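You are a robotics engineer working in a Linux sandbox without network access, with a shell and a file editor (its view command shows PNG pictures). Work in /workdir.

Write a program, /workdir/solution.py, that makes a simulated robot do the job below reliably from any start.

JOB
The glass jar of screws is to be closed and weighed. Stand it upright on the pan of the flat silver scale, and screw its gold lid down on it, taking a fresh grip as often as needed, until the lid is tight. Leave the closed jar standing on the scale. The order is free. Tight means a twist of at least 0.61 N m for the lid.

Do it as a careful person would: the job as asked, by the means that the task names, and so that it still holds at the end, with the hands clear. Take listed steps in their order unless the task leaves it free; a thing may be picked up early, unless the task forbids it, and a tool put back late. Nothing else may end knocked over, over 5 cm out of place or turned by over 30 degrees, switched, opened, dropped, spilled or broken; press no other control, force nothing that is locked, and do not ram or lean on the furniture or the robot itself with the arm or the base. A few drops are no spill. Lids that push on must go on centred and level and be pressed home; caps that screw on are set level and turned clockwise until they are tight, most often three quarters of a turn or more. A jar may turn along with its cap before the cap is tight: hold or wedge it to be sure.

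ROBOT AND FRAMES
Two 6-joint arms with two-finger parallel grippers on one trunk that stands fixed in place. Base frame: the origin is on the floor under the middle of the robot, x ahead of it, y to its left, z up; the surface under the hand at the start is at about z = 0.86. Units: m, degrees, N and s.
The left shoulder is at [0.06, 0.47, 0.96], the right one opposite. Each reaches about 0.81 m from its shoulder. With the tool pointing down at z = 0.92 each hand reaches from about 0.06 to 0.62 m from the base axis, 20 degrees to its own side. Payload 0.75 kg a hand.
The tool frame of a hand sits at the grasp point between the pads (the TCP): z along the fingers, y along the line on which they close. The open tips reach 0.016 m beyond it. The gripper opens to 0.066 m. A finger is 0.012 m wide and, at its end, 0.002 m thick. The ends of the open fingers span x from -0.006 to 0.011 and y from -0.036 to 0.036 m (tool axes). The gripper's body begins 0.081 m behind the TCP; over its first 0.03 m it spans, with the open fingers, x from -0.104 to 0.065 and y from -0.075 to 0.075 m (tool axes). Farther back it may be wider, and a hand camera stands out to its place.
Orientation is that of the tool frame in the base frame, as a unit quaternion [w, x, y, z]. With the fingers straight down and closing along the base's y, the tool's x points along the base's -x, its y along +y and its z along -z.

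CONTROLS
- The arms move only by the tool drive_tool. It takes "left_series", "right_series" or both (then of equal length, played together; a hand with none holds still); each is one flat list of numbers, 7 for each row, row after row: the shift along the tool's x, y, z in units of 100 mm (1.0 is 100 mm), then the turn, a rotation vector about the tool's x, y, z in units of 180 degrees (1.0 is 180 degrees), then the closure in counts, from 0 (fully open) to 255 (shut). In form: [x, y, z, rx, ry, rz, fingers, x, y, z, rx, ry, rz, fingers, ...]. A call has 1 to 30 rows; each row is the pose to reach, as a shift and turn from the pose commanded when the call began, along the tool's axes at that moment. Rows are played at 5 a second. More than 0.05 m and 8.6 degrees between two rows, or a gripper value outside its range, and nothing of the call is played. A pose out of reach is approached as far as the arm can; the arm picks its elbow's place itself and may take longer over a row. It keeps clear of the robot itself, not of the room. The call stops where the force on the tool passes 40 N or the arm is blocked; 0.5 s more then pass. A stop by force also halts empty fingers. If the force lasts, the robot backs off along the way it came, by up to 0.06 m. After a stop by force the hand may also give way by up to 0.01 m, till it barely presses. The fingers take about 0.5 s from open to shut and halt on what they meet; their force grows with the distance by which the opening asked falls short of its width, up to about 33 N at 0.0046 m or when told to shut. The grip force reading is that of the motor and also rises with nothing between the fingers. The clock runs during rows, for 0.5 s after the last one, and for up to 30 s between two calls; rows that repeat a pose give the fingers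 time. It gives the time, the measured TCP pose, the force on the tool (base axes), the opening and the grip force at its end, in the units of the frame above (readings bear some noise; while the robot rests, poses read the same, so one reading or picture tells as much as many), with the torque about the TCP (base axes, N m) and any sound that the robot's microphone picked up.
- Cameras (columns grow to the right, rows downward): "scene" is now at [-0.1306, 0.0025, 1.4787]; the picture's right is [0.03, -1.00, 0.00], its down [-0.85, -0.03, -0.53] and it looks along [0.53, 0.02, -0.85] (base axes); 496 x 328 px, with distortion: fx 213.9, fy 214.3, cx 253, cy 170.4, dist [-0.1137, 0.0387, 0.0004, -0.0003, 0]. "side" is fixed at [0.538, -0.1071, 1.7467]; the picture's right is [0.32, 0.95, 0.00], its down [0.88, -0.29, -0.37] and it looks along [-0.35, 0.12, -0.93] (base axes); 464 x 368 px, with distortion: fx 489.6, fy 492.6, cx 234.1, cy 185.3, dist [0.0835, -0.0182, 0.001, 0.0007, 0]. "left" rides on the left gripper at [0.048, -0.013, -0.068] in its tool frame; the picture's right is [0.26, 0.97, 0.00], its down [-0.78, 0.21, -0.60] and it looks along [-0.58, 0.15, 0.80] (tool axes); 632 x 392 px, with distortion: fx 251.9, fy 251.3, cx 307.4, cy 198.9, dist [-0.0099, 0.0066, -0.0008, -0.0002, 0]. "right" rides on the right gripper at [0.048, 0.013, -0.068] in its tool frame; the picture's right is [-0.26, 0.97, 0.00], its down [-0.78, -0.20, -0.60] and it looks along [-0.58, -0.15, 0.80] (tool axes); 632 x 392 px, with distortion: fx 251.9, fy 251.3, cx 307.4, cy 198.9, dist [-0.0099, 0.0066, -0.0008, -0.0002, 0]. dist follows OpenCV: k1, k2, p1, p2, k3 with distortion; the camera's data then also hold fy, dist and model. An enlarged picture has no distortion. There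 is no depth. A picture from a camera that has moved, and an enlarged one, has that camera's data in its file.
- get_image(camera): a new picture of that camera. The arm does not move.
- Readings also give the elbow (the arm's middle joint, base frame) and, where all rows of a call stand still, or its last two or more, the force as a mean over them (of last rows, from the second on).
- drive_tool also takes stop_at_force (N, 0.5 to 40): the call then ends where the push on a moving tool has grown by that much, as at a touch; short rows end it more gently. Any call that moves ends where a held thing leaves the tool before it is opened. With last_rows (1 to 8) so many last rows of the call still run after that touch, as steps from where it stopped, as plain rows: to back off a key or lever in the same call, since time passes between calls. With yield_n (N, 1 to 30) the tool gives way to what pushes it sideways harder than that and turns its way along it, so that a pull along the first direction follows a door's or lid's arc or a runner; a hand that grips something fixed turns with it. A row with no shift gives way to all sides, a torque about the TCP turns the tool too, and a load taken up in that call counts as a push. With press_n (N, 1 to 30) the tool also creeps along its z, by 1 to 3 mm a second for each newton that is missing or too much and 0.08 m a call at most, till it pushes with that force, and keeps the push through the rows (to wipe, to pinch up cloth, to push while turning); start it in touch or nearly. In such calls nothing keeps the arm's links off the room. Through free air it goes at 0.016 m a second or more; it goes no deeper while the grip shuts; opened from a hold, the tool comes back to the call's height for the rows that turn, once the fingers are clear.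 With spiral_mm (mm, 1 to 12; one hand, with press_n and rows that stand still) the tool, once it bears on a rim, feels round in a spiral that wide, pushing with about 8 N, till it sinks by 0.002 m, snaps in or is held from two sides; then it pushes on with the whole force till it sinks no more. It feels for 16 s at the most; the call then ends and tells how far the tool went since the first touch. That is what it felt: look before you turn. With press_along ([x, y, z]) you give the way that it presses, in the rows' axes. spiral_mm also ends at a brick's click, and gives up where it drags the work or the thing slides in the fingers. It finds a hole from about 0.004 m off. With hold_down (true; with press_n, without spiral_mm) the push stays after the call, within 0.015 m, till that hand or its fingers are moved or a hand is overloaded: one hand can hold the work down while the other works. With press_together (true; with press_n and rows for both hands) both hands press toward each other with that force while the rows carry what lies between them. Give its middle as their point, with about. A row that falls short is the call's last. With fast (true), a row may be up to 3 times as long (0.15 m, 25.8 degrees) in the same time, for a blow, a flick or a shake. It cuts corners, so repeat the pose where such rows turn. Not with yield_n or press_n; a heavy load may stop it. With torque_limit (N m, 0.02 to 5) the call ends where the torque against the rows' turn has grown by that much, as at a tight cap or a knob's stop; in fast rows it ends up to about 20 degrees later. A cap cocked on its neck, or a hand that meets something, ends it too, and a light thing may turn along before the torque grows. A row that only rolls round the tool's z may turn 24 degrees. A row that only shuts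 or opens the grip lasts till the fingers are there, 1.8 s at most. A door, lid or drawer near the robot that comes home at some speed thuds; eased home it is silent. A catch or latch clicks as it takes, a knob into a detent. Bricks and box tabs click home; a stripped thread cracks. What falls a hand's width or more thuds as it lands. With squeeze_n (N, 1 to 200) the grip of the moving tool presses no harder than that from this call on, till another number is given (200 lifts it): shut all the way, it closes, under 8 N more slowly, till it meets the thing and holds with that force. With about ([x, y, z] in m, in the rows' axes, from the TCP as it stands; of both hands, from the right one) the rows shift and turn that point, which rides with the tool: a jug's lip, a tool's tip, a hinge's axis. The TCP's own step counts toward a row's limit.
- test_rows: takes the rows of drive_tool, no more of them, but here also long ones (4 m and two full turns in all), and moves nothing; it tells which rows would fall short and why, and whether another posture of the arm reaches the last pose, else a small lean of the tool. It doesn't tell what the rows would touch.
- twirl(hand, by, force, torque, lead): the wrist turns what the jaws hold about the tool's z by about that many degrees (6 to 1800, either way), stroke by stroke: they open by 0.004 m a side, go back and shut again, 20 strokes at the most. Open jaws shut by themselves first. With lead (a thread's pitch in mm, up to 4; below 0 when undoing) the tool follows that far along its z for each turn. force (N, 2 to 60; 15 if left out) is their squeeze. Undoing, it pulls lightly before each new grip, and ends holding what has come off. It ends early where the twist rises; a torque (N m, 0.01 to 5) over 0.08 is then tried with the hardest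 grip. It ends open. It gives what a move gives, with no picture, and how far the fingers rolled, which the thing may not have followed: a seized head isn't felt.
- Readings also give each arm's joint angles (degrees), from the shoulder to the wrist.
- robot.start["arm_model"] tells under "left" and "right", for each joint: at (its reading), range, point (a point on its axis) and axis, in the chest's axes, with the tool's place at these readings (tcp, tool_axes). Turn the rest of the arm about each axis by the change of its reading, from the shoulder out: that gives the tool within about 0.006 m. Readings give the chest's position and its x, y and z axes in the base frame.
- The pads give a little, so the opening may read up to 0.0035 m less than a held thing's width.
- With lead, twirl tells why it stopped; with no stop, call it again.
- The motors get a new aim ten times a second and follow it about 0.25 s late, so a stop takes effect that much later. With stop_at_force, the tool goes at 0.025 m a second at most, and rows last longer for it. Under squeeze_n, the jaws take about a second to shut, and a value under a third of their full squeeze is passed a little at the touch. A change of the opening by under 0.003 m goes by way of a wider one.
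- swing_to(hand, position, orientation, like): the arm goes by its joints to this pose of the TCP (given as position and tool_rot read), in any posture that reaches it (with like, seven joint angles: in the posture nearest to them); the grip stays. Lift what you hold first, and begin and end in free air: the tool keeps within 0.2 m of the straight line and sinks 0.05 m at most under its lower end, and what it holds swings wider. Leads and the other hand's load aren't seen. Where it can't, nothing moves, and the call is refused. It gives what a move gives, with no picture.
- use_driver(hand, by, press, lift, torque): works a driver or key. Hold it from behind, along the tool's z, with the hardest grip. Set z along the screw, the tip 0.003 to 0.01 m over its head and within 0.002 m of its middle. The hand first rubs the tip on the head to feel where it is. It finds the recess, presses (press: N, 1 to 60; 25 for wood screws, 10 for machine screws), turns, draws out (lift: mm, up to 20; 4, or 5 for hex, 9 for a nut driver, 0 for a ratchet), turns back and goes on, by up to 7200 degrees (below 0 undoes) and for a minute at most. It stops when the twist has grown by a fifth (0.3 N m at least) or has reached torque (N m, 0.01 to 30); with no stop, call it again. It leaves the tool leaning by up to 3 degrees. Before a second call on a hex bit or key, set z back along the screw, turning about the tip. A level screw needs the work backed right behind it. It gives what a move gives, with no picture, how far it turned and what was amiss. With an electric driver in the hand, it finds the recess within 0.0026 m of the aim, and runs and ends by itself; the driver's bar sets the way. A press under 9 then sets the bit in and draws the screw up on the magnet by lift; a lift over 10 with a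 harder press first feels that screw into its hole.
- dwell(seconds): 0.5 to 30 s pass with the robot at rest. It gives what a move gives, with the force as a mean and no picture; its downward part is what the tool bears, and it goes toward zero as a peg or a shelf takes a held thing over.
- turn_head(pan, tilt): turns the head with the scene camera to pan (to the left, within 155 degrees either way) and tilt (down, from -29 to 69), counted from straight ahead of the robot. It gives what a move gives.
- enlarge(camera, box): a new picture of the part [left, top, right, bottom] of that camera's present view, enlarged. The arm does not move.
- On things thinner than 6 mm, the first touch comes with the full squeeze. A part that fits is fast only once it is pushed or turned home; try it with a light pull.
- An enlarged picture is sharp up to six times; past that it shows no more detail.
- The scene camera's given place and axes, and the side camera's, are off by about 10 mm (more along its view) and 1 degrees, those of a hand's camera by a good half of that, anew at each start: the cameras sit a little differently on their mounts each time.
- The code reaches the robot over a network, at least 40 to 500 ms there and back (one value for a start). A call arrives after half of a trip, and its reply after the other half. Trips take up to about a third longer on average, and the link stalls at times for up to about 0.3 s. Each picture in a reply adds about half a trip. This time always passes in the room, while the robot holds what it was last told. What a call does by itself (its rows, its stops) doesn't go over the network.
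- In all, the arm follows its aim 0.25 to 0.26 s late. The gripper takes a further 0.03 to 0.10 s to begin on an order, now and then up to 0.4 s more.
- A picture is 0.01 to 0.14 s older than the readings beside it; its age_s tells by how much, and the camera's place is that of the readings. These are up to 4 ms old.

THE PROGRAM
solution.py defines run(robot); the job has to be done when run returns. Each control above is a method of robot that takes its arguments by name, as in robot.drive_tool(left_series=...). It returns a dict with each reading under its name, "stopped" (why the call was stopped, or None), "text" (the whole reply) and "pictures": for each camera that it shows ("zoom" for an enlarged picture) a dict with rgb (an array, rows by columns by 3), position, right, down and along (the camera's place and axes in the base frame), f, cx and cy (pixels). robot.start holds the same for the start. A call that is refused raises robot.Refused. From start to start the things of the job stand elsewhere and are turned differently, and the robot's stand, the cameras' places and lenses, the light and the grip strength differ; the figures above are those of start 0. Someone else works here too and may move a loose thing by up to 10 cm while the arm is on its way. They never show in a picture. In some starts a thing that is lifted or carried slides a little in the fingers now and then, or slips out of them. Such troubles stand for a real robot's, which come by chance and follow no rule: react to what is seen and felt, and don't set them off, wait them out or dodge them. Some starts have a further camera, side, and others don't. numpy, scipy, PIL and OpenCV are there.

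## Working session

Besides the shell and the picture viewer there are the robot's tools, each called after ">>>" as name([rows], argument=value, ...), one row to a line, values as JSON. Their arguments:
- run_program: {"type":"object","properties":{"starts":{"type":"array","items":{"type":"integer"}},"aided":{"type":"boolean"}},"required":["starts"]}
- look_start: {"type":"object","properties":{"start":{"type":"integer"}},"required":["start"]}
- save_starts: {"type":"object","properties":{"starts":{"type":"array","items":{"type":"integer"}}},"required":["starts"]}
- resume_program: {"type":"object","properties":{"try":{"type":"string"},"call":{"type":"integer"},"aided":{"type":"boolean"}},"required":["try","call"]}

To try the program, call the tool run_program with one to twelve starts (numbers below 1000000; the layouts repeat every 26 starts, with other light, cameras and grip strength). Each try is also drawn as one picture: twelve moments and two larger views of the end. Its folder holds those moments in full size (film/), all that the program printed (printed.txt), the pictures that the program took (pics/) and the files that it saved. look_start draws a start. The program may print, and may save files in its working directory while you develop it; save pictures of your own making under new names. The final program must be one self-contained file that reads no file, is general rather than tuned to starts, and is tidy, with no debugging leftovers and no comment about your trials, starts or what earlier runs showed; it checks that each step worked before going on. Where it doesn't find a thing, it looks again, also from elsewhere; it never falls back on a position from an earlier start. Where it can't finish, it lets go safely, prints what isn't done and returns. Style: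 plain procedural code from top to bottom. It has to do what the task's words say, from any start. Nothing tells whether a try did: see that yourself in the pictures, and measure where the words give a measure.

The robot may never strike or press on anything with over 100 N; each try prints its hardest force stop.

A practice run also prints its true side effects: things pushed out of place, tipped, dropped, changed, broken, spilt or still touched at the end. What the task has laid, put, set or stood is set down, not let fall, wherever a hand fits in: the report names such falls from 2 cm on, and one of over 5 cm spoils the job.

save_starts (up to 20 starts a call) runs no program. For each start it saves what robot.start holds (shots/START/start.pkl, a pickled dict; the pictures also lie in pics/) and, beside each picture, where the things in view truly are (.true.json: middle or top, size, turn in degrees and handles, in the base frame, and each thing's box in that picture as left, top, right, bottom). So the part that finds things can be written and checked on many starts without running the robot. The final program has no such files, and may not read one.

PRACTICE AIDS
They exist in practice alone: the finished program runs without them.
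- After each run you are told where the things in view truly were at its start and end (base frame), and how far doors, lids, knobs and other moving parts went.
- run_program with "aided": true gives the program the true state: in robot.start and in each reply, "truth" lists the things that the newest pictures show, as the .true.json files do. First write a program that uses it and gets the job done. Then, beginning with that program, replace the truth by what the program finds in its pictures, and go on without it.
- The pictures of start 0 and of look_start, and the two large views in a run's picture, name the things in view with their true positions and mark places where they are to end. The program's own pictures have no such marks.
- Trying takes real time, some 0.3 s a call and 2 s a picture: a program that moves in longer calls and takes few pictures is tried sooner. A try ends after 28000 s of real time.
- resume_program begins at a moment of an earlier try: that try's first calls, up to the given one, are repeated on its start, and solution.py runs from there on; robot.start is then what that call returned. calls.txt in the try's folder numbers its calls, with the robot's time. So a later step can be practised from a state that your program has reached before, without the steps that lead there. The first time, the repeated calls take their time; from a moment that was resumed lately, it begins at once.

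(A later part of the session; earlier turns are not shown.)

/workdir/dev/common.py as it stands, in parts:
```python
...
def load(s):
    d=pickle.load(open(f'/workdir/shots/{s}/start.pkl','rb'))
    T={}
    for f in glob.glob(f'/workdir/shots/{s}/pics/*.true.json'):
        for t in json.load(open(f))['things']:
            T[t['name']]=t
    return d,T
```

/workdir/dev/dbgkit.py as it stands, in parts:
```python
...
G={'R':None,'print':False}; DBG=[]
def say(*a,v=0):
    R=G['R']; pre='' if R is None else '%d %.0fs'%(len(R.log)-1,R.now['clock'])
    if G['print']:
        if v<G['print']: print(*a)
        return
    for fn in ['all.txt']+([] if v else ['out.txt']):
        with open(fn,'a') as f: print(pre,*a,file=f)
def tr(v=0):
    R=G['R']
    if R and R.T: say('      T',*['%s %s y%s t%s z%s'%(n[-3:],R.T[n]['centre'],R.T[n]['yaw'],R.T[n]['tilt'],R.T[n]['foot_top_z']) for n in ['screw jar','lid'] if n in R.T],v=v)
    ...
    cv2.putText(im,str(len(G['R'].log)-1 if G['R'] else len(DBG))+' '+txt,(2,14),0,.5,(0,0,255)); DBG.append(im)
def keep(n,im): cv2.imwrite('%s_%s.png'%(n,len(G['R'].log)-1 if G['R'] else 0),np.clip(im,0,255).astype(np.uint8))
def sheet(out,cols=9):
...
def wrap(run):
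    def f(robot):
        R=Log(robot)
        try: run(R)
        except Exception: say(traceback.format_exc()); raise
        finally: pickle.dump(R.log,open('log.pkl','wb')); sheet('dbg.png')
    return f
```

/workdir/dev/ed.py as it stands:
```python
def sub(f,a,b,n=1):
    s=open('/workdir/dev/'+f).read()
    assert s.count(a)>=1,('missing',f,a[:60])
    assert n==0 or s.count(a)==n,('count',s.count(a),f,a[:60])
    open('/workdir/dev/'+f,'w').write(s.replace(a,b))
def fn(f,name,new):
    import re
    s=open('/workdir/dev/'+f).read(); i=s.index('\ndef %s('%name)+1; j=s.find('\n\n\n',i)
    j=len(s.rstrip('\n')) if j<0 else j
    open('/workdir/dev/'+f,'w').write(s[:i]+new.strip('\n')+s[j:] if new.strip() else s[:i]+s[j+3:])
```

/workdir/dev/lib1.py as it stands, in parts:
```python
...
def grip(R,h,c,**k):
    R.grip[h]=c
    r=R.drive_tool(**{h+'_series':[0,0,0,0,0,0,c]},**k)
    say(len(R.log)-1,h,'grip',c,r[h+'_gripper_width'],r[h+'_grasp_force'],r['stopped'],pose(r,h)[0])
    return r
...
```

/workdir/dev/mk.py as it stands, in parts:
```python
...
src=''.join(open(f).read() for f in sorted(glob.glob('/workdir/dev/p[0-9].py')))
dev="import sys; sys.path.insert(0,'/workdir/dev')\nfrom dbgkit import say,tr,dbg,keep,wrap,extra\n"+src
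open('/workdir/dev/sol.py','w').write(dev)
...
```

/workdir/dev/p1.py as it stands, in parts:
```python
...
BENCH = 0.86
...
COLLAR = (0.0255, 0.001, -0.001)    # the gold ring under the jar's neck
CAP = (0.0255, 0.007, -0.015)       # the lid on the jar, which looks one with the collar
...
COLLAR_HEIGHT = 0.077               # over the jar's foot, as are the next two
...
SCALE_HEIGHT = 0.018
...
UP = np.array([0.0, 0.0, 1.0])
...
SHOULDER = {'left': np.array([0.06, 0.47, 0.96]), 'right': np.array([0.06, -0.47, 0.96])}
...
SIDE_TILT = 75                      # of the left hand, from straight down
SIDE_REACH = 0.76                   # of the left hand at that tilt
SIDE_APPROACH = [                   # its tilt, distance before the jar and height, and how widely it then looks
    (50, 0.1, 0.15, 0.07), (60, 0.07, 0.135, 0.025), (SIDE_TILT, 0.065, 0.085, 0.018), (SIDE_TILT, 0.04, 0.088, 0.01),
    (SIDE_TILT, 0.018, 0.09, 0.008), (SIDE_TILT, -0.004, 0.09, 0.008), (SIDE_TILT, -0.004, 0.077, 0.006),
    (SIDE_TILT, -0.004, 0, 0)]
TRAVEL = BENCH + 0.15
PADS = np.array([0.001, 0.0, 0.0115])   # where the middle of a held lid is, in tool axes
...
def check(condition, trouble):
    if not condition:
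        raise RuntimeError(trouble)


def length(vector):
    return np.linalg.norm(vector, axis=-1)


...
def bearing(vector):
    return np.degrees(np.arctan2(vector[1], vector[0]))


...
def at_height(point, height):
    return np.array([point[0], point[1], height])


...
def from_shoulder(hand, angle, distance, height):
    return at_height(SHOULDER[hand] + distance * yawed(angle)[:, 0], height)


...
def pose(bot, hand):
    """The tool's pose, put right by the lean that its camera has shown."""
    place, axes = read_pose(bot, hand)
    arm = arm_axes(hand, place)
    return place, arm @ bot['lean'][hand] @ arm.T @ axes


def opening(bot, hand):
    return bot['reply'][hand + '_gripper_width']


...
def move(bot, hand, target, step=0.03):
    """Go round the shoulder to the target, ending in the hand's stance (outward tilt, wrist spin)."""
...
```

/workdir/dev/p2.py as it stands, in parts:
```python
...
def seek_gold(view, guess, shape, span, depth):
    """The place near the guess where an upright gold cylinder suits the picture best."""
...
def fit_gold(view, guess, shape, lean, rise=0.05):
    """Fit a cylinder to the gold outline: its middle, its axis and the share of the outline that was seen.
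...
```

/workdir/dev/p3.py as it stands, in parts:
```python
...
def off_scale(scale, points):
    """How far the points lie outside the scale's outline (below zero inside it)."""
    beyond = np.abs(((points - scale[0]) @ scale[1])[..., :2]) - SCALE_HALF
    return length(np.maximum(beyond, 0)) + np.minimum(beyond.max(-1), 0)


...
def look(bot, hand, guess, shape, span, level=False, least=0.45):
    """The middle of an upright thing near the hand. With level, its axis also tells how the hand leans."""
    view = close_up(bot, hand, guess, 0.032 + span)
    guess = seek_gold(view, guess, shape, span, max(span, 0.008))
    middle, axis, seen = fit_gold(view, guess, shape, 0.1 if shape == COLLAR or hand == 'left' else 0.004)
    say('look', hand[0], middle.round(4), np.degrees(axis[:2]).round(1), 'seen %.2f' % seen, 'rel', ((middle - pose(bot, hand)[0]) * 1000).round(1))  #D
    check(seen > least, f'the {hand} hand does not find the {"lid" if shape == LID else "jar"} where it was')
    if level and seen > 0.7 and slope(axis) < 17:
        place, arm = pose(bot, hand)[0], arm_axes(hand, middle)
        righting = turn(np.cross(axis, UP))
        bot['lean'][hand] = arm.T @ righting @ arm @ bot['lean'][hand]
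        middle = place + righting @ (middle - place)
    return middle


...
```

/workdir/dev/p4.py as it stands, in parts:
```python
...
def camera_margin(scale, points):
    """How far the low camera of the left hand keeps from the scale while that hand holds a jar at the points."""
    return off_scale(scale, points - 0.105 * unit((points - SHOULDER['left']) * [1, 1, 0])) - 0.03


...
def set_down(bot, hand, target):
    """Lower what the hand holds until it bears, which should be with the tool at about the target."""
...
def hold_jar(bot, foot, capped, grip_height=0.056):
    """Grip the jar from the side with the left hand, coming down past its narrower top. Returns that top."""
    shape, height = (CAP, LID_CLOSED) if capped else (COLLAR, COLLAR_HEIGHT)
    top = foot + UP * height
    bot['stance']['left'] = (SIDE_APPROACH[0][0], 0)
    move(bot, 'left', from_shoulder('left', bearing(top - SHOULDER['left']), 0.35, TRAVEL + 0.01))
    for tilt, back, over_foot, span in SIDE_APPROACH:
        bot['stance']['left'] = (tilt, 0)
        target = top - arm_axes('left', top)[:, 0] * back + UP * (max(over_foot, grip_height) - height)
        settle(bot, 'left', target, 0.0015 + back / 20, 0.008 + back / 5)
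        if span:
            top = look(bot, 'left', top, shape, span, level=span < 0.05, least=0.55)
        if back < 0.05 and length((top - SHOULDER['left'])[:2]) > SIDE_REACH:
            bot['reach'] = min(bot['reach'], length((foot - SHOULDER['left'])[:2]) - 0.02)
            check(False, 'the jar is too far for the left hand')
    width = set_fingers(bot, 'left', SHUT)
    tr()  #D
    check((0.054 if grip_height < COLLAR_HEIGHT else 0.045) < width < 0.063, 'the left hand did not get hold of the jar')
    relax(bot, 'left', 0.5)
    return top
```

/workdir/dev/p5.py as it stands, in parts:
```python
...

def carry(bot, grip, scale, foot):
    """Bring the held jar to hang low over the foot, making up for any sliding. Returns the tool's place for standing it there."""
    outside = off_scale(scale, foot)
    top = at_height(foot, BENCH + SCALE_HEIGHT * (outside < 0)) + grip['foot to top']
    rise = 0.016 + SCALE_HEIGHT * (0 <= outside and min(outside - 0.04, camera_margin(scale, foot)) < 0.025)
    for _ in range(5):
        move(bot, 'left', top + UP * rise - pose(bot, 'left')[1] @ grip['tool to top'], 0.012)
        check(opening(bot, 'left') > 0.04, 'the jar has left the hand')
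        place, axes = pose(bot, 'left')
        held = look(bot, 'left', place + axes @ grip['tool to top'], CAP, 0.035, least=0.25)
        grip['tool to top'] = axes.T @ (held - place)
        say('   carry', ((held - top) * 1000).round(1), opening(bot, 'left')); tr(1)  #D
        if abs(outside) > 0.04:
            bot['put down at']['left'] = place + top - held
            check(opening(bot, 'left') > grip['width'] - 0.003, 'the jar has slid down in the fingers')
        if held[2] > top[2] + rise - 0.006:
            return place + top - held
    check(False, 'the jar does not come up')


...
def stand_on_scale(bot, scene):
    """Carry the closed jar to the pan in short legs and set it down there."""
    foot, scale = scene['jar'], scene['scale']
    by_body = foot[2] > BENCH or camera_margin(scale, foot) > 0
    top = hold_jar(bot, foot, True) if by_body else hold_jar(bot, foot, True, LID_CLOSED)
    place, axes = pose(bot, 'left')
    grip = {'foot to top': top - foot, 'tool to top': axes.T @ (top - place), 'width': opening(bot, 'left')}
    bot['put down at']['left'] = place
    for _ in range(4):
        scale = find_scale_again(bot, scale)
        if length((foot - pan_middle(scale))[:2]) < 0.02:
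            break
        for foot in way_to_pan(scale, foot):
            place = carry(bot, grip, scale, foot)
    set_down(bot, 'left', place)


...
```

View /workdir/dev/a.png

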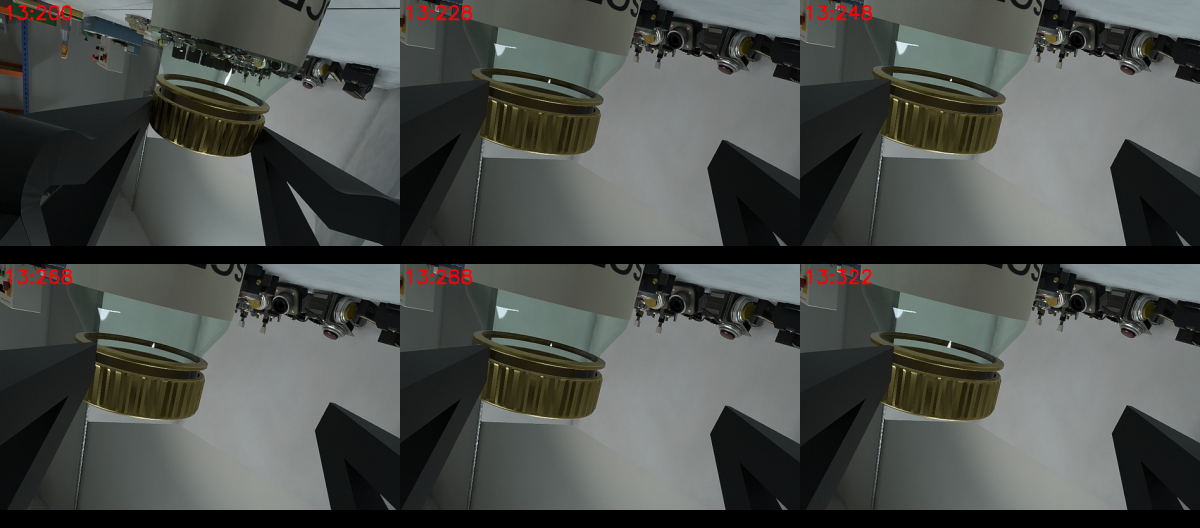

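```bash
cd /workdir/dev && python3 - <<'EOF'
import pickle,re,glob,collections
C=collections.Counter()
for r in sorted(glob.glob('/workdir/runs/01[567]*/log.pkl')):
    L=pickle.load(open(r,'rb'))
    for i,(n,k,x) in enumerate(L):
        if n in('drive_tool','swing_to'):
            for l in x['text'].split('\n'):
                if not re.match(r'(left_|right_|chest|head|clock|\w+ joints allow)',l) and l.strip():
                    C[re.sub(r'-?[\d.]+','#',l)[:200]]+=1
                    if ('017_start13' in r and i==302) or ('017_start17' in r and i==189): print(len(k['left_series'])//7,l)
for k,v in C.most_common(): print(v,k)
EOF
grep -A22 -m1 'move l' ../runs/017_start6/all.txt | sed -E 's/ +/ /g' | cut -c1-110
```

```text
16 left hand out of reach, approached as far as the arm can: row 10 (row 10: the arm can't take that pose from this posture; short by 0.006 m and 1.0 degrees)
16 left hand out of reach, approached as far as the arm can: row 12 (row 12: the arm can't take that pose from this posture; short by 0.012 m and 2.0 degrees)
21 stopped in row # (right hand): the torque grew by the amount asked; the commanded pose is now the measured one
20 stops so far: #, the hardest at # N
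12 the right tool went since the first touch: [#, #, #]
12 stopped in row # (right hand): it sank and bears again, or is held from two sides; the commanded pose is now the measured one
4 stopped in row # (left hand): the force on the tool passed its limit at # N (the readings are from after the stop); the commanded pose is now the measured one
3 stopped in row # (right hand): the held thing left the tool; the commanded pose is now the measured one
2 stopped in row # (left hand): the held thing left the tool; the commanded pose is now the measured one
2 left hand out of reach, approached as far as the arm can: row # (row #: the arm can't take that pose from this posture; short by # m and # degrees)
82 120s move l [0.222 0.16 1.02 ] err [0.5 1.3 0.7] q [ 1. 20. -1.]
83 123s move l [ 0.341 -0.07 1.01 ] err [-1.5 -1.9 0.4] q [-0. 25. 0.]
84 123s look l [ 0.3972 -0.1615 0.9322] [ 1.6 -1.5] seen 1.00 rel [ 57.4 -89.3 -78.2]
85 125s move l [ 0.364 -0.1 0.99 ] err [1.6 1.7 0.8] q [-0. 10. 0.]
86 125s look l [ 0.3989 -0.1602 0.934 ] [ 1.5 -1.4] seen 1.00 rel [ 33.1 -62.2 -57. ]
87 128s move l [ 0.369 -0.104 0.944] err [ 0. -0.5 0.8] q [ -1. -18. 1.]
88 128s look l [ 0.4033 -0.161 0.9383] [-1.4 1.2] seen 0.89 rel [ 33.8 -56.1 -6.9]
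89 130s move l [ 0.384 -0.126 0.947] err [-0.8 0.7 0.1] q [ 0. -17. -0.]
90 130s look l [ 0.4016 -0.1598 0.9366] [-0.1 -0. ] seen 0.94 rel [ 18.4 -34.8 -10.8]
91 131s move l [ 0.393 -0.144 0.95 ] err [-0.9 -0.1 -0.5] q [ -1. -14. 1.]
92 131s look l [ 0.4001 -0.1595 0.9371] [0.2 0.1] seen 0.91 rel [ 8. -15.5 -12. ]
93 133s move l [ 0.402 -0.163 0.95 ] err [ 0.8 -1.2 -0.1] q [ -1. -10. 1.]
94 135s move l [ 0.402 -0.163 0.95 ] err [ 0.8 -0.3 -0.4] q [ 2. -10. -2.]
95 135s look l [ 0.3999 -0.1583 0.9368] [-0.5 0.3] seen 0.80 rel [ -2.9 4.9 -12.9]
96 138s move l [ 0.402 -0.162 0.937] err [-1.9 -1.6 2.1] q [ -2. -12. 1.]
97 139s move l [ 0.402 -0.162 0.937] err [-0.7 0.2 -1. ] q [ -0. -13. 1.]
98 139s look l [ 0.4003 -0.1586 0.9373] [0.1 0.2] seen 0.87 rel [-0.7 3. 1.4]
99 141s move l [ 0.402 -0.162 0.916] err [ 0. 0. -1.4] q [ 0. -14. 0.]
100 143s fingers left 255 0.0558 33.1 
100 143s T jar [0.392, -0.161, 0.907] y167.0 t0 z[0.86, 0.953] lid [0.484, -0.266, 1.006] y-29.0 t1 z[0.998, 1
101 145s relax left [ 0.05 1. -0.22 -0.09 -0.15 -0.39]
103 148s move r [ 0.485 -0.27 1.05 ] err [ 1.2 -1.7 -0. ] q [ 1. 100. 59.]
104 151s move r [ 0.418 -0.175 1.05 ] err [1.8 0.2 0.6] q [ 1. 99. 59.]
```

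```bash
cd /workdir/dev && for d in ../runs/01[0-7]*; do grep -m1 'scale' $d/out.txt | awk '{print $NF}'; done | sort -n | head -8 | tr '\n' ' '; cat > e5.py <<'EOF'
from ed import *
sub('p1.py','''SIDE_APPROACH = [                   # its tilt, distance before the jar and height, and how widely it then looks
    (50, 0.1, 0.15, 0.07), (60, 0.07, 0.135, 0.025), (SIDE_TILT, 0.065, 0.085, 0.018), (SIDE_TILT, 0.04, 0.088, 0.01),
    (SIDE_TILT, 0.018, 0.09, 0.008), (SIDE_TILT, -0.004, 0.09, 0.008), (SIDE_TILT, -0.004, 0.077, 0.006),
    (SIDE_TILT, -0.004, 0, 0)]
''','''SIDE_APPROACH = [                   # its roll, its distance before the jar, its height, and how widely it then looks
    (-45, 0.1, 0.16, 0.07), (-45, 0.065, 0.14, 0.03), (0, 0.06, 0.085, 0.018), (0, 0.038, 0.088, 0.012),
    (0, 0.017, 0.09, 0.008), (0, -0.004, 0.09, 0.008), (0, -0.004, 0.077, 0.006), (0, -0.004, 0, 0)]
''')
sub('p4.py',"bot['stance']['left'] = (SIDE_APPROACH[0][0], 0)\n    move(bot, 'left', from_shoulder('left', bearing(top - SHOULDER['left']), 0.35, TRAVEL + 0.01))","move(bot, 'left', from_shoulder('left', bearing(top - SHOULDER['left']), 0.35, TRAVEL + 0.01))")
sub('p4.py',"for tilt, back, over_foot, span in SIDE_APPROACH:\n        bot['stance']['left'] = (tilt, 0)","for roll, back, over_foot, span in SIDE_APPROACH:\n        bot['stance']['left'] = (SIDE_TILT, roll)")
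sub('p4.py',"(0.054 if grip_height < COLLAR_HEIGHT else 0.045)","(0.052 if grip_height < COLLAR_HEIGHT else 0.043)")
sub('p4.py',"level=span < 0.05, least=0.55","level=span < 0.05")
sub('p3.py','''    guess = seek_gold(view, guess, shape, span, max(span, 0.008))
    middle, axis, seen = fit_gold(view, guess, shape, 0.1 if shape == COLLAR or hand == 'left' else 0.004)
''','''    rec(view, hand, guess, shape, span)  #D
    middle, axis, seen = find_outline(view, guess, shape, span, 0.1 if shape == COLLAR or hand == 'left' else 0.004)
''')
s=open('p2.py').read().rstrip('\n')+'''


def find_outline(view, guess, shape, span, lean):
    """The best fit near the guess. A poor fit is taken as a better guess to try again from."""
    fits = [fit_gold(view, seek_gold(view, guess, shape, span, max(span, 0.008)), shape, lean)]
    while fits[-1][2] < 0.75 and len(fits) < 3:
        fits.append(fit_gold(view, seek_gold(view, fits[-1][0], shape, 0.008, 0.024), shape, lean))
    return max(fits, key=lambda fit: fit[2])


'''
open('p2.py','w').write(s)
fn('p5.py','carry','''
def look_at_held_jar(bot, grip):
    """The top of the jar in the left hand, once it has come to rest there."""
    for _ in range(3):
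        check(opening(bot, 'left') > 0.04, 'the jar has left the hand')
        place, axes = pose(bot, 'left')
        expected = place + axes @ grip['offset']
        top = look(bot, 'left', expected, CAP, 0.04, least=0.25)
        grip['offset'] = axes.T @ (top - place)
        if length(top - expected) < 0.006:
            break
        bot['reply'] = bot['robot'].dwell(seconds=1.5)
    return top


def carry(bot, grip, scale, foot):
    """Bring the held jar to hang low over the foot, making up for any sliding in the fingers."""
    outside = off_scale(scale, foot)
    standing = at_height(foot, BENCH + SCALE_HEIGHT * (outside < 0)) + grip['foot to top']
    rise = 0.016 + SCALE_HEIGHT * (0 <= outside and min(outside - 0.04, camera_margin(scale, foot)) < 0.025)
    for _ in range(5):
        move(bot, 'left', standing + UP * rise - pose(bot, 'left')[1] @ grip['offset'], 0.012)
        top = look_at_held_jar(bot, grip)
        say('   carry', ((top - standing) * 1000).round(1), opening(bot, 'left')); tr(1)  #D
        if off_scale(scale, top - grip['foot to top']) * np.sign(outside) > 0.038:
            bot['put down at']['left'] = pose(bot, 'left')[0] + UP * (standing - top)
            check(length(grip['offset'] - grip['first offset']) < 0.013, 'the jar has slipped in the fingers')
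        if top[2] > standing[2] + rise - 0.006:
            return
    check(False, 'the jar does not come up')
''')
sub('p5.py',"""    grip = {'foot to top': top - foot, 'tool to top': axes.T @ (top - place), 'width': opening(bot, 'left')}
""","""    grip = {'foot to top': top - foot, 'offset': axes.T @ (top - place), 'first offset': axes.T @ (top - place)}
""")
sub('p5.py',"""            place = carry(bot, grip, scale, foot)
    set_down(bot, 'left', place)""","""            carry(bot, grip, scale, foot)
    set_down(bot, 'left', bot['put down at']['left'])""")
sub('mk.py','wrap,extra','wrap,extra,rec')
sub('dbgkit.py','def keep(','''LOOKS=[]
def rec(view,hand,guess,shape,span):
    R=G['R']
    if R: LOOKS.append(dict(i=len(R.log)-1,position=view['position'],axes=view['axes'],hand=hand,guess=guess,shape=shape,span=span))
def keep(''')
sub('dbgkit.py',"finally: pickle","finally: pickle.dump(LOOKS,open('looks.pkl','wb')); pickle")
EOF
python3 e5.py && python3 mk.py dev && python3 -c "import sol"
```

```text
0.73 0.74 0.77 0.77 0.88 0.9 0.91 0.93 
```

>>> run_program(starts=[13,39,43,44,35,29], aided=true)

```text
start 13: the program ran to its end; ended at 643 s after 357 calls; force stops 0; side effects: none; picture: runs/018_start13/film.png
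truly, at the start (base frame, m): screw jar middle [0.425, -0.046, 0.906], turned -157.0 degrees; kitchen scale pan top [0.418, 0.1, 0.878], turned -90.0 degrees; kitchen scale tare button middle [0.314, 0.045, 0.879], slid to -0.0 (shut 0.0, open 0.002); lid middle [0.3, -0.07, 0.867], turned -90.0 degrees; kitchen scale middle [0.4, 0.1, 0.869], turned -90.0 degrees; test card middle [0.31, 0.275, 0.86], turned 0.0 degrees; label roll middle [0.6, 0.0, 0.886], turned -90.0 degrees; rubber stamp middle [0.6, 0.26, 0.899], turned -80.0 degrees; relay socket middle [0.618, -0.355, 0.869], turned -89.0 degrees; relay socket middle [0.637, -0.361, 0.885], turned -50.0 degrees; short rail clamp middle [0.595, -0.403, 0.866], turned -81.0 degrees
truly, at the end (base frame, m): screw jar middle [0.422, -0.115, 0.906], turned -158.0 degrees; kitchen scale pan top [0.418, 0.1, 0.878], turned -90.0 degrees; microfibre cloth middle [0.412, 0.498, 0.863], its own corners [[0.287, 0.626, 0.863], [0.282, 0.382, 0.864], [0.529, 0.376, 0.863], [0.533, 0.619, 0.864]], 100% lying open; rubber stamp middle [0.6, 0.26, 0.899], turned -80.0 degrees; test card middle [0.31, 0.275, 0.86], turned 0.0 degrees; dryer heat dial middle [0.731, 0.4, 0.986], turned to -50.0 degrees (shut -50.0, open 50.0); dryer heat switch middle [0.726, 0.4, 0.915], turned to -25.0 degrees (shut -25.0, open 25.0); ink pad middle [0.685, 0.27, 0.866], turned -90.0 degrees; kitchen scale middle [0.4, 0.1, 0.869], turned -90.0 degrees; dryer door middle [0.729, 0.548, 0.988], turned to 0.0 degrees (shut 0.0, open 110.0); printer power switch middle [0.707, 0.124, 0.945], turned to -25.0 degrees (shut -25.0, open 25.0); long rail clamp middle [0.593, -0.43, 0.866], turned -90.0 degrees; short rail clamp middle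 [0.595, -0.403, 0.866], turned -81.0 degrees; kitchen scale tare button middle [0.314, 0.045, 0.879], slid to -0.0 (shut 0.0, open 0.002); grey terminal block with a red wire middle [0.594, -0.499, 0.864], turned -90.0 degrees; relay socket middle [0.632, -0.423, 0.885], turned -70.0 degrees
truly, parts that move: kitchen scale tare button slides from 0 (shut) to 2 (open) mm: -0 at the start, -0 to -0 on the way, -0 at the end; dryer heat switch turns from -25 (shut) to 25 (open) degrees: -25 at the start, -25 to -25 on the way, -25 at the end; dryer door turns from 0 (shut) to 110 (open) degrees: 0 at the start, 0 to 0 on the way, 0 at the end; printer power switch turns from -25 (shut) to 25 (open) degrees: -25 at the start, -25 to -25 on the way, -25 at the end; dryer heat dial turns from -50 (shut) to 50 (open) degrees: -50 at the start, -50 to -50 on the way, -50 at the end; print key slides from 0 (shut) to 4 (open) mm: -0 at the start, -0 to -0 on the way, -0 at the end; printer lid turns from 0 (shut) to 105 (open) degrees: -0 at the start, -0 to -0 on the way, -0 at the end
Trouble: the right arm stopped: stopped in row 12 (right hand): the held thing left the tool; the commanded pose is now the measured one
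Trouble: the left hand does not find the jar where it was
Trouble: the left hand does not find the jar where it was
Trouble: the left hand does not find the jar where it was
Trouble: the left hand does not find the jar where it was
Trouble: the left hand does not find the jar where it was
Trouble: the left hand does not find the jar where it was
Not done: the lid is not tight and the jar is not on the scale.

start 39: the program ran to its end; ended at 702 s after 400 calls; force stops 0; side effects: none; picture: runs/018_start39/film.png
truly, at the start (base frame, m): screw jar middle [0.425, -0.046, 0.906], turned -157.0 degrees; kitchen scale pan top [0.418, 0.1, 0.878], turned -90.0 degrees; kitchen scale tare button middle [0.314, 0.045, 0.879], slid to -0.0 (shut 0.0, open 0.002); lid middle [0.3, -0.07, 0.867], turned -90.0 degrees; kitchen scale middle [0.4, 0.1, 0.869], turned -90.0 degrees; test card middle [0.31, 0.275, 0.86], turned 0.0 degrees; label roll middle [0.6, 0.0, 0.886], turned -90.0 degrees; rubber stamp middle [0.6, 0.26, 0.899], turned -80.0 degrees
truly, at the end (base frame, m): screw jar middle [0.392, -0.145, 0.906], turned -161.0 degrees; kitchen scale pan top [0.418, 0.1, 0.878], turned -90.0 degrees; microfibre cloth middle [0.412, 0.498, 0.863], its own corners [[0.287, 0.626, 0.863], [0.282, 0.382, 0.864], [0.529, 0.376, 0.863], [0.533, 0.619, 0.864]], 100% lying open; rubber stamp middle [0.6, 0.26, 0.899], turned -80.0 degrees; test card middle [0.31, 0.275, 0.86], turned 0.0 degrees; dryer heat dial middle [0.731, 0.4, 0.986], turned to -50.0 degrees (shut -50.0, open 50.0); dryer heat switch middle [0.726, 0.4, 0.915], turned to -25.0 degrees (shut -25.0, open 25.0); ink pad middle [0.685, 0.27, 0.866], turned -90.0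 degrees; kitchen scale middle [0.4, 0.1, 0.869], turned -90.0 degrees; dryer door middle [0.73, 0.547, 0.988], turned to 0.0 degrees (shut 0.0, open 110.0); printer power switch middle [0.707, 0.124, 0.945], turned to -25.0 degrees (shut -25.0, open 25.0); long rail clamp middle [0.593, -0.43, 0.866], turned -90.0 degrees; short rail clamp middle [0.595, -0.403, 0.866], turned -81.0 degrees; kitchen scale tare button middle [0.314, 0.045, 0.879], slid to -0.0 (shut 0.0, open 0.002); grey terminal block with a red wire middle [0.594, -0.499, 0.864], turned -90.0 degrees; relay socket middle [0.632, -0.423, 0.885], turned -70.0 degrees
truly, parts that move: kitchen scale tare button slides from 0 (shut) to 2 (open) mm: -0 at the start, -0 to -0 on the way, -0 at the end; dryer heat switch turns from -25 (shut) to 25 (open) degrees: -25 at the start, -25 to -25 on the way, -25 at the end; dryer door turns from 0 (shut) to 110 (open) degrees: 0 at the start, 0 to 0 on the way, 0 at the end; printer power switch turns from -25 (shut) to 25 (open) degrees: -25 at the start, -25 to -25 on the way, -25 at the end; dryer heat dial turns from -50 (shut) to 50 (open) degrees: -50 at the start, -50 to -50 on the way, -50 at the end; print key slides from 0 (shut) to 4 (open) mm: -0 at the start, -0 to -0 on the way, -0 at the end; grey push button cap slides from 0 (shut) to 5 (open) mm: -0 at the start, -0 to -0 on the way, -0 at the end
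Trouble: the left hand does not find the jar where it was
Trouble: the left hand does not find the jar where it was
Trouble: the left hand does not find the jar where it was
Trouble: the left hand does not find the jar where it was
Trouble: the left hand does not find the jar where it was
Trouble: the left hand does not find the jar where it was
Trouble: the left hand does not find the jar where it was
Not done: the lid is not tight and the jar is not on the scale.

start 43: the program ran to its end; ended at 590 s after 396 calls; force stops 0; side effects: none; picture: runs/018_start43/film.png
truly, at the start (base frame, m): screw jar middle [0.485, -0.031, 0.906], turned -140.0 degrees; kitchen scale pan top [0.418, 0.15, 0.878], turned -90.0 degrees; kitchen scale tare button middle [0.314, 0.095, 0.879], slid to -0.0 (shut 0.0, open 0.002); lid middle [0.3, -0.02, 0.867], turned -90.0 degrees; kitchen scale middle [0.4, 0.15, 0.869], turned -90.0 degrees; test card middle [0.31, 0.325, 0.86], turned 0.0 degrees; label roll middle [0.6, 0.05, 0.886], turned -90.0 degrees; rubber stamp middle [0.6, 0.31, 0.899], turned -80.0 degrees
truly, at the end (base frame, m): screw jar middle [0.417, 0.15, 0.924], turned -130.0 degrees; kitchen scale pan top [0.418, 0.15, 0.878], turned -90.0 degrees; lid middle [0.417, 0.15, 0.967], turned -16.0 degrees; test card middle [0.31, 0.325, 0.86], turned 0.0 degrees; rubber stamp middle [0.6, 0.31, 0.899], turned -80.0 degrees; kitchen scale middle [0.4, 0.15, 0.869], turned -90.0 degrees; microfibre cloth middle [0.412, 0.548, 0.863], its own corners [[0.287, 0.676, 0.863], [0.282, 0.432, 0.864], [0.529, 0.426, 0.863], [0.533, 0.669, 0.864]], 100% lying open; ink pad middle [0.685, 0.32, 0.866], turned -90.0 degrees;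 kitchen scale tare button middle [0.314, 0.095, 0.879], slid to -0.0 (shut 0.0, open 0.002); printer power switch middle [0.707, 0.174, 0.945], turned to -25.0 degrees (shut -25.0, open 25.0); dryer heat dial middle [0.731, 0.45, 0.986], turned to -50.0 degrees (shut -50.0, open 50.0); dryer heat switch middle [0.726, 0.45, 0.915], turned to -25.0 degrees (shut -25.0, open 25.0); label roll middle [0.6, 0.05, 0.886], turned -90.0 degrees; print key middle [0.712, 0.11, 0.935], slid to -0.0 (shut 0.0, open 0.004); long rail clamp middle [0.593, -0.38, 0.866], turned -90.0 degrees; grey terminal block with a red wire middle [0.594, -0.449, 0.864], turned -90.0 degrees
truly, parts that move: kitchen scale tare button slides from 0 (shut) to 2 (open) mm: -0 at the start, -0 to -0 on the way, -0 at the end; printer power switch turns from -25 (shut) to 25 (open) degrees: -25 at the start, -25 to -25 on the way, -25 at the end; dryer heat dial turns from -50 (shut) to 50 (open) degrees: -50 at the start, -50 to -50 on the way, -50 at the end; dryer heat switch turns from -25 (shut) to 25 (open) degrees: -25 at the start, -25 to -25 on the way, -25 at the end; print key slides from 0 (shut) to 4 (open) mm: -0 at the start, -0 to -0 on the way, -0 at the end; dryer door turns from 0 (shut) to 110 (open) degrees: 0 at the start, 0 to 0 on the way, 0 at the end; printer lid turns from 0 (shut) to 105 (open) degrees: -0 at the start, -0 to -0 on the way, -0 at the end
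Trouble: the left hand does not find the jar where it was
Trouble: the left hand does not find the jar where it was
Trouble: the jar has slipped in the fingers
The closed jar stands on the scale.

start 44: the program ran to its end; ended at 402 s after 278 calls; force stops 0; side effects: none; picture: runs/018_start44/film.png
truly, at the start (base frame, m): screw jar middle [0.444, -0.218, 0.906], turned 71.0 degrees; kitchen scale pan top [0.418, 0.1, 0.878], turned -90.0 degrees; kitchen scale tare button middle [0.314, 0.045, 0.879], slid to -0.0 (shut 0.0, open 0.002); kitchen scale middle [0.4, 0.1, 0.869], turned -90.0 degrees; lid middle [0.3, -0.07, 0.867], turned -90.0 degrees; test card middle [0.31, 0.275, 0.86], turned 0.0 degrees; relay socket middle [0.618, -0.355, 0.869], turned -89.0 degrees; short rail clamp middle [0.595, -0.403, 0.866], turned -81.0 degrees; label roll middle [0.6, 0.0, 0.886], turned -90.0 degrees; relay socket middle [0.637, -0.361, 0.885], turned -50.0 degrees; long rail clamp middle [0.593, -0.43, 0.866], turned -90.0 degrees; relay socket middle [0.667, -0.363, 0.897], turned -106.0 degrees; relay socket middle [0.632, -0.423, 0.885], turned -70.0 degrees; relay socket middle [0.63, -0.419, 0.869], turned -67.0 degrees; relay socket middle [0.644, -0.439, 0.899], turned 117.0 degrees; relay socket middle [0.668, -0.354, 0.869], turned -89.0 degrees
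truly, at the end (base frame, m): screw jar middle [0.435, 0.094, 0.924], turned 95.0 degrees; kitchen scale pan top [0.418, 0.1, 0.878], turned -90.0 degrees; test card middle [0.31, 0.275, 0.86], turned 0.0 degrees; rubber stamp middle [0.6, 0.26, 0.899], turned -80.0 degrees; lid middle [0.435, 0.094, 0.967], turned 17.0 degrees; microfibre cloth middle [0.412, 0.498, 0.863], its own corners [[0.287, 0.626, 0.863], [0.282, 0.382, 0.864], [0.529, 0.376, 0.863], [0.533, 0.619, 0.864]], 100% lying open; kitchen scale middle [0.4, 0.1, 0.869], turned -90.0 degrees; ink pad middle [0.685, 0.27, 0.866], turned -90.0 degrees; dryer heat dial middle [0.731, 0.4, 0.986], turned to -50.0 degrees (shut -50.0, open 50.0); dryer heat switch middle [0.726, 0.4, 0.915], turned to -25.0 degrees (shut -25.0, open 25.0); kitchen scale tare button middle [0.314, 0.045, 0.879], slid to -0.0 (shut 0.0, open 0.002); printer power switch middle [0.707, 0.124, 0.945], turned to -25.0 degrees (shut -25.0, open 25.0); dryer door middle [0.729, 0.548, 0.988], turned to 0.0 degrees (shut 0.0, open 110.0); long rail clamp middle [0.593, -0.43, 0.866], turned -90.0 degrees; short rail clamp middle [0.595, -0.403, 0.866], turned -81.0 degrees; grey terminal block with a red wire middle [0.594, -0.499, 0.864], turned -90.0 degrees
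truly, parts that move: kitchen scale tare button slides from 0 (shut) to 2 (open) mm: -0 at the start, -0 to -0 on the way, -0 at the end; dryer heat dial turns from -50 (shut) to 50 (open) degrees: -50 at the start, -50 to -50 on the way, -50 at the end; dryer heat switch turns from -25 (shut) to 25 (open) degrees: -25 at the start, -25 to -25 on the way, -25 at the end; printer power switch turns from -25 (shut) to 25 (open) degrees: -25 at the start, -25 to -25 on the way, -25 at the end; dryer door turns from 0 (shut) to 110 (open) degrees: 0 at the start, 0 to 0 on the way, 0 at the end; print key slides from 0 (shut) to 4 (open) mm: -0 at the start, -0 to -0 on the way, -0 at the end; printer lid turns from 0 (shut) to 105 (open) degrees: -0 at the start, -0 to -0 on the way, -0 at the end; grey push button cap slides from 0 (shut) to 5 (open) mm: -0 at the start, -0 to -0 on the way, -0 at the end
The closed jar stands on the scale.

start 35: the program ran to its end; ended at 438 s after 297 calls; force stops 0; side effects: none; picture: runs/018_start35/film.png
truly, at the start (base frame, m): screw jar middle [0.412, -0.213, 0.906], turned -66.0 degrees; kitchen scale pan top [0.418, 0.1, 0.878], turned -90.0 degrees; microfibre cloth middle [0.412, 0.498, 0.863], its own corners [[0.287, 0.626, 0.863], [0.282, 0.382, 0.864], [0.529, 0.376, 0.863], [0.533, 0.619, 0.864]], 100% lying open; lid middle [0.3, -0.07, 0.867], turned -90.0 degrees; test card middle [0.31, 0.275, 0.86], turned 0.0 degrees; dryer door middle [0.73, 0.547, 0.988], turned to 0.0 degrees (shut 0.0, open 110.0); short rail clamp middle [0.595, -0.403, 0.866], turned -81.0 degrees; dryer heat dial middle [0.731, 0.4, 0.986], turned to -50.0 degrees (shut -50.0, open 50.0); relay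 socket middle [0.618, -0.355, 0.869], turned -89.0 degrees; rubber stamp middle [0.6, 0.26, 0.899], turned -80.0 degrees; relay socket middle [0.637, -0.362, 0.885], turned -50.0 degrees; long rail clamp middle [0.593, -0.43, 0.866], turned -90.0 degrees; relay socket middle [0.632, -0.423, 0.885], turned -70.0 degrees; relay socket middle [0.667, -0.363, 0.897], turned -106.0 degrees; dryer heat switch middle [0.726, 0.4, 0.915], turned to -25.0 degrees (shut -25.0, open 25.0); relay socket middle [0.644, -0.439, 0.899], turned 117.0 degrees
truly, at the end (base frame, m): screw jar middle [0.42, 0.105, 0.924], turned -26.0 degrees; kitchen scale pan top [0.418, 0.1, 0.878], turned -90.0 degrees; test card middle [0.31, 0.275, 0.86], turned 0.0 degrees; rubber stamp middle [0.6, 0.26, 0.899], turned -80.0 degrees; lid middle [0.42, 0.105, 0.967], turned 102.0 degrees; microfibre cloth middle [0.412, 0.498, 0.863], its own corners [[0.287, 0.626, 0.863], [0.282, 0.382, 0.864], [0.529, 0.376, 0.863], [0.533, 0.619, 0.864]], 100% lying open; kitchen scale middle [0.4, 0.1, 0.869], turned -90.0 degrees; dryer heat dial middle [0.731, 0.4, 0.986], turned to -50.0 degrees (shut -50.0, open 50.0); ink pad middle [0.685, 0.27, 0.866], turned -90.0 degrees; dryer heat switch middle [0.726, 0.4, 0.915], turned to -25.0 degrees (shut -25.0, open 25.0); kitchen scale tare button middle [0.314, 0.045, 0.879], slid to -0.0 (shut 0.0, open 0.002); dryer door middle [0.73, 0.547, 0.988], turned to 0.0 degrees (shut 0.0, open 110.0); long rail clamp middle [0.593, -0.43, 0.866], turned -90.0 degrees; short rail clamp middle [0.595, -0.403, 0.866], turned -81.0 degrees; grey terminal block with a red wire middle [0.594, -0.499, 0.864], turned -90.0 degrees; relay socket middle [0.632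, -0.423, 0.885], turned -70.0 degrees
truly, parts that move: dryer door turns from 0 (shut) to 110 (open) degrees: 0 at the start, 0 to 0 on the way, 0 at the end; dryer heat dial turns from -50 (shut) to 50 (open) degrees: -50 at the start, -50 to -50 on the way, -50 at the end; dryer heat switch turns from -25 (shut) to 25 (open) degrees: -25 at the start, -25 to -25 on the way, -25 at the end; kitchen scale tare button slides from 0 (shut) to 2 (open) mm: -0 at the start, -0 to -0 on the way, -0 at the end; print key slides from 0 (shut) to 4 (open) mm: -0 at the start, -0 to -0 on the way, -0 at the end; grey push button cap slides from 0 (shut) to 5 (open) mm: -0 at the start, -0 to -0 on the way, -0 at the end; printer lid turns from 0 (shut) to 105 (open) degrees: -0 at the start, -0 to -0 on the way, -0 at the end; printer power switch turns from -25 (shut) to 25 (open) degrees: -25 at the start, -25 to -25 on the way, -25 at the end
Trouble: the jar has slipped in the fingers
The closed jar stands on the scale.

start 29: the program ran to its end; ended at 309 s after 217 calls; force stops 0; side effects: none; picture: runs/018_start29/film.png
truly, at the start (base frame, m): screw jar middle [0.289, -0.159, 0.906], turned 68.0 degrees; kitchen scale pan top [0.418, 0.15, 0.878], turned -90.0 degrees; kitchen scale tare button middle [0.314, 0.095, 0.879], slid to -0.0 (shut 0.0, open 0.002); lid middle [0.3, -0.02, 0.867], turned -90.0 degrees; kitchen scale middle [0.4, 0.15, 0.869], turned -90.0 degrees; label roll middle [0.6, 0.05, 0.886], turned -90.0 degrees; test card middle [0.31, 0.325, 0.86], turned 0.0 degrees; short rail clamp middle [0.595, -0.353, 0.866], turned -81.0 degrees; relay socket middle [0.618, -0.305, 0.869], turned -89.0 degrees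; long rail clamp middle [0.593, -0.38, 0.866], turned -90.0 degrees; relay socket middle [0.637, -0.311, 0.885], turned -50.0 degrees; relay socket middle [0.632, -0.373, 0.885], turned -70.0 degrees; relay socket middle [0.667, -0.313, 0.897], turned -106.0 degrees; relay socket middle [0.63, -0.369, 0.869], turned -67.0 degrees; relay socket middle [0.644, -0.389, 0.899], turned 117.0 degrees
truly, at the end (base frame, m): screw jar middle [0.42, 0.151, 0.924], turned 85.0 degrees; kitchen scale pan top [0.418, 0.15, 0.878], turned -90.0 degrees; lid middle [0.42, 0.151, 0.967], turned 21.0 degrees; test card middle [0.31, 0.325, 0.86], turned 0.0 degrees; rubber stamp middle [0.6, 0.31, 0.899], turned -80.0 degrees; kitchen scale middle [0.4, 0.15, 0.869], turned -90.0 degrees; microfibre cloth middle [0.412, 0.548, 0.863], its own corners [[0.287, 0.676, 0.863], [0.282, 0.432, 0.864], [0.529, 0.426, 0.863], [0.533, 0.669, 0.864]], 100% lying open; kitchen scale tare button middle [0.314, 0.095, 0.879], slid to -0.0 (shut 0.0, open 0.002); ink pad middle [0.685, 0.32, 0.866], turned -90.0 degrees; dryer heat dial middle [0.731, 0.45, 0.986], turned to -50.0 degrees (shut -50.0, open 50.0); printer power switch middle [0.707, 0.174, 0.945], turned to -25.0 degrees (shut -25.0, open 25.0); label roll middle [0.6, 0.05, 0.886], turned -90.0 degrees; print key middle [0.712, 0.11, 0.935], slid to -0.0 (shut 0.0, open 0.004); long rail clamp middle [0.593, -0.38, 0.866], turned -90.0 degrees; grey terminal block with a red wire middle [0.594, -0.449, 0.864], turned -90.0 degrees; short rail clamp middle [0.595, -0.353, 0.866], turned -81.0 degrees
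truly, parts that move: kitchen scale tare button slides from 0 (shut) to 2 (open) mm: -0 at the start, -0 to -0 on the way, -0 at the end; printer power switch turns from -25 (shut) to 25 (open) degrees: -25 at the start, -25 to -25 on the way, -25 at the end; dryer heat dial turns from -50 (shut) to 50 (open) degrees: -50 at the start, -50 to -50 on the way, -50 at the end; print key slides from 0 (shut) to 4 (open) mm: -0 at the start, -0 to -0 on the way, -0 at the end; dryer door turns from 0 (shut) to 110 (open) degrees: 0 at the start, 0 to 0 on the way, 0 at the end; printer lid turns from 0 (shut) to 105 (open) degrees: -0 at the start, -0 to -0 on the way, -0 at the end; grey push button cap slides from 0 (shut) to 5 (open) mm: -0 at the start, -0 to -0 on the way, -0 at the end
The closed jar stands on the scale.
```

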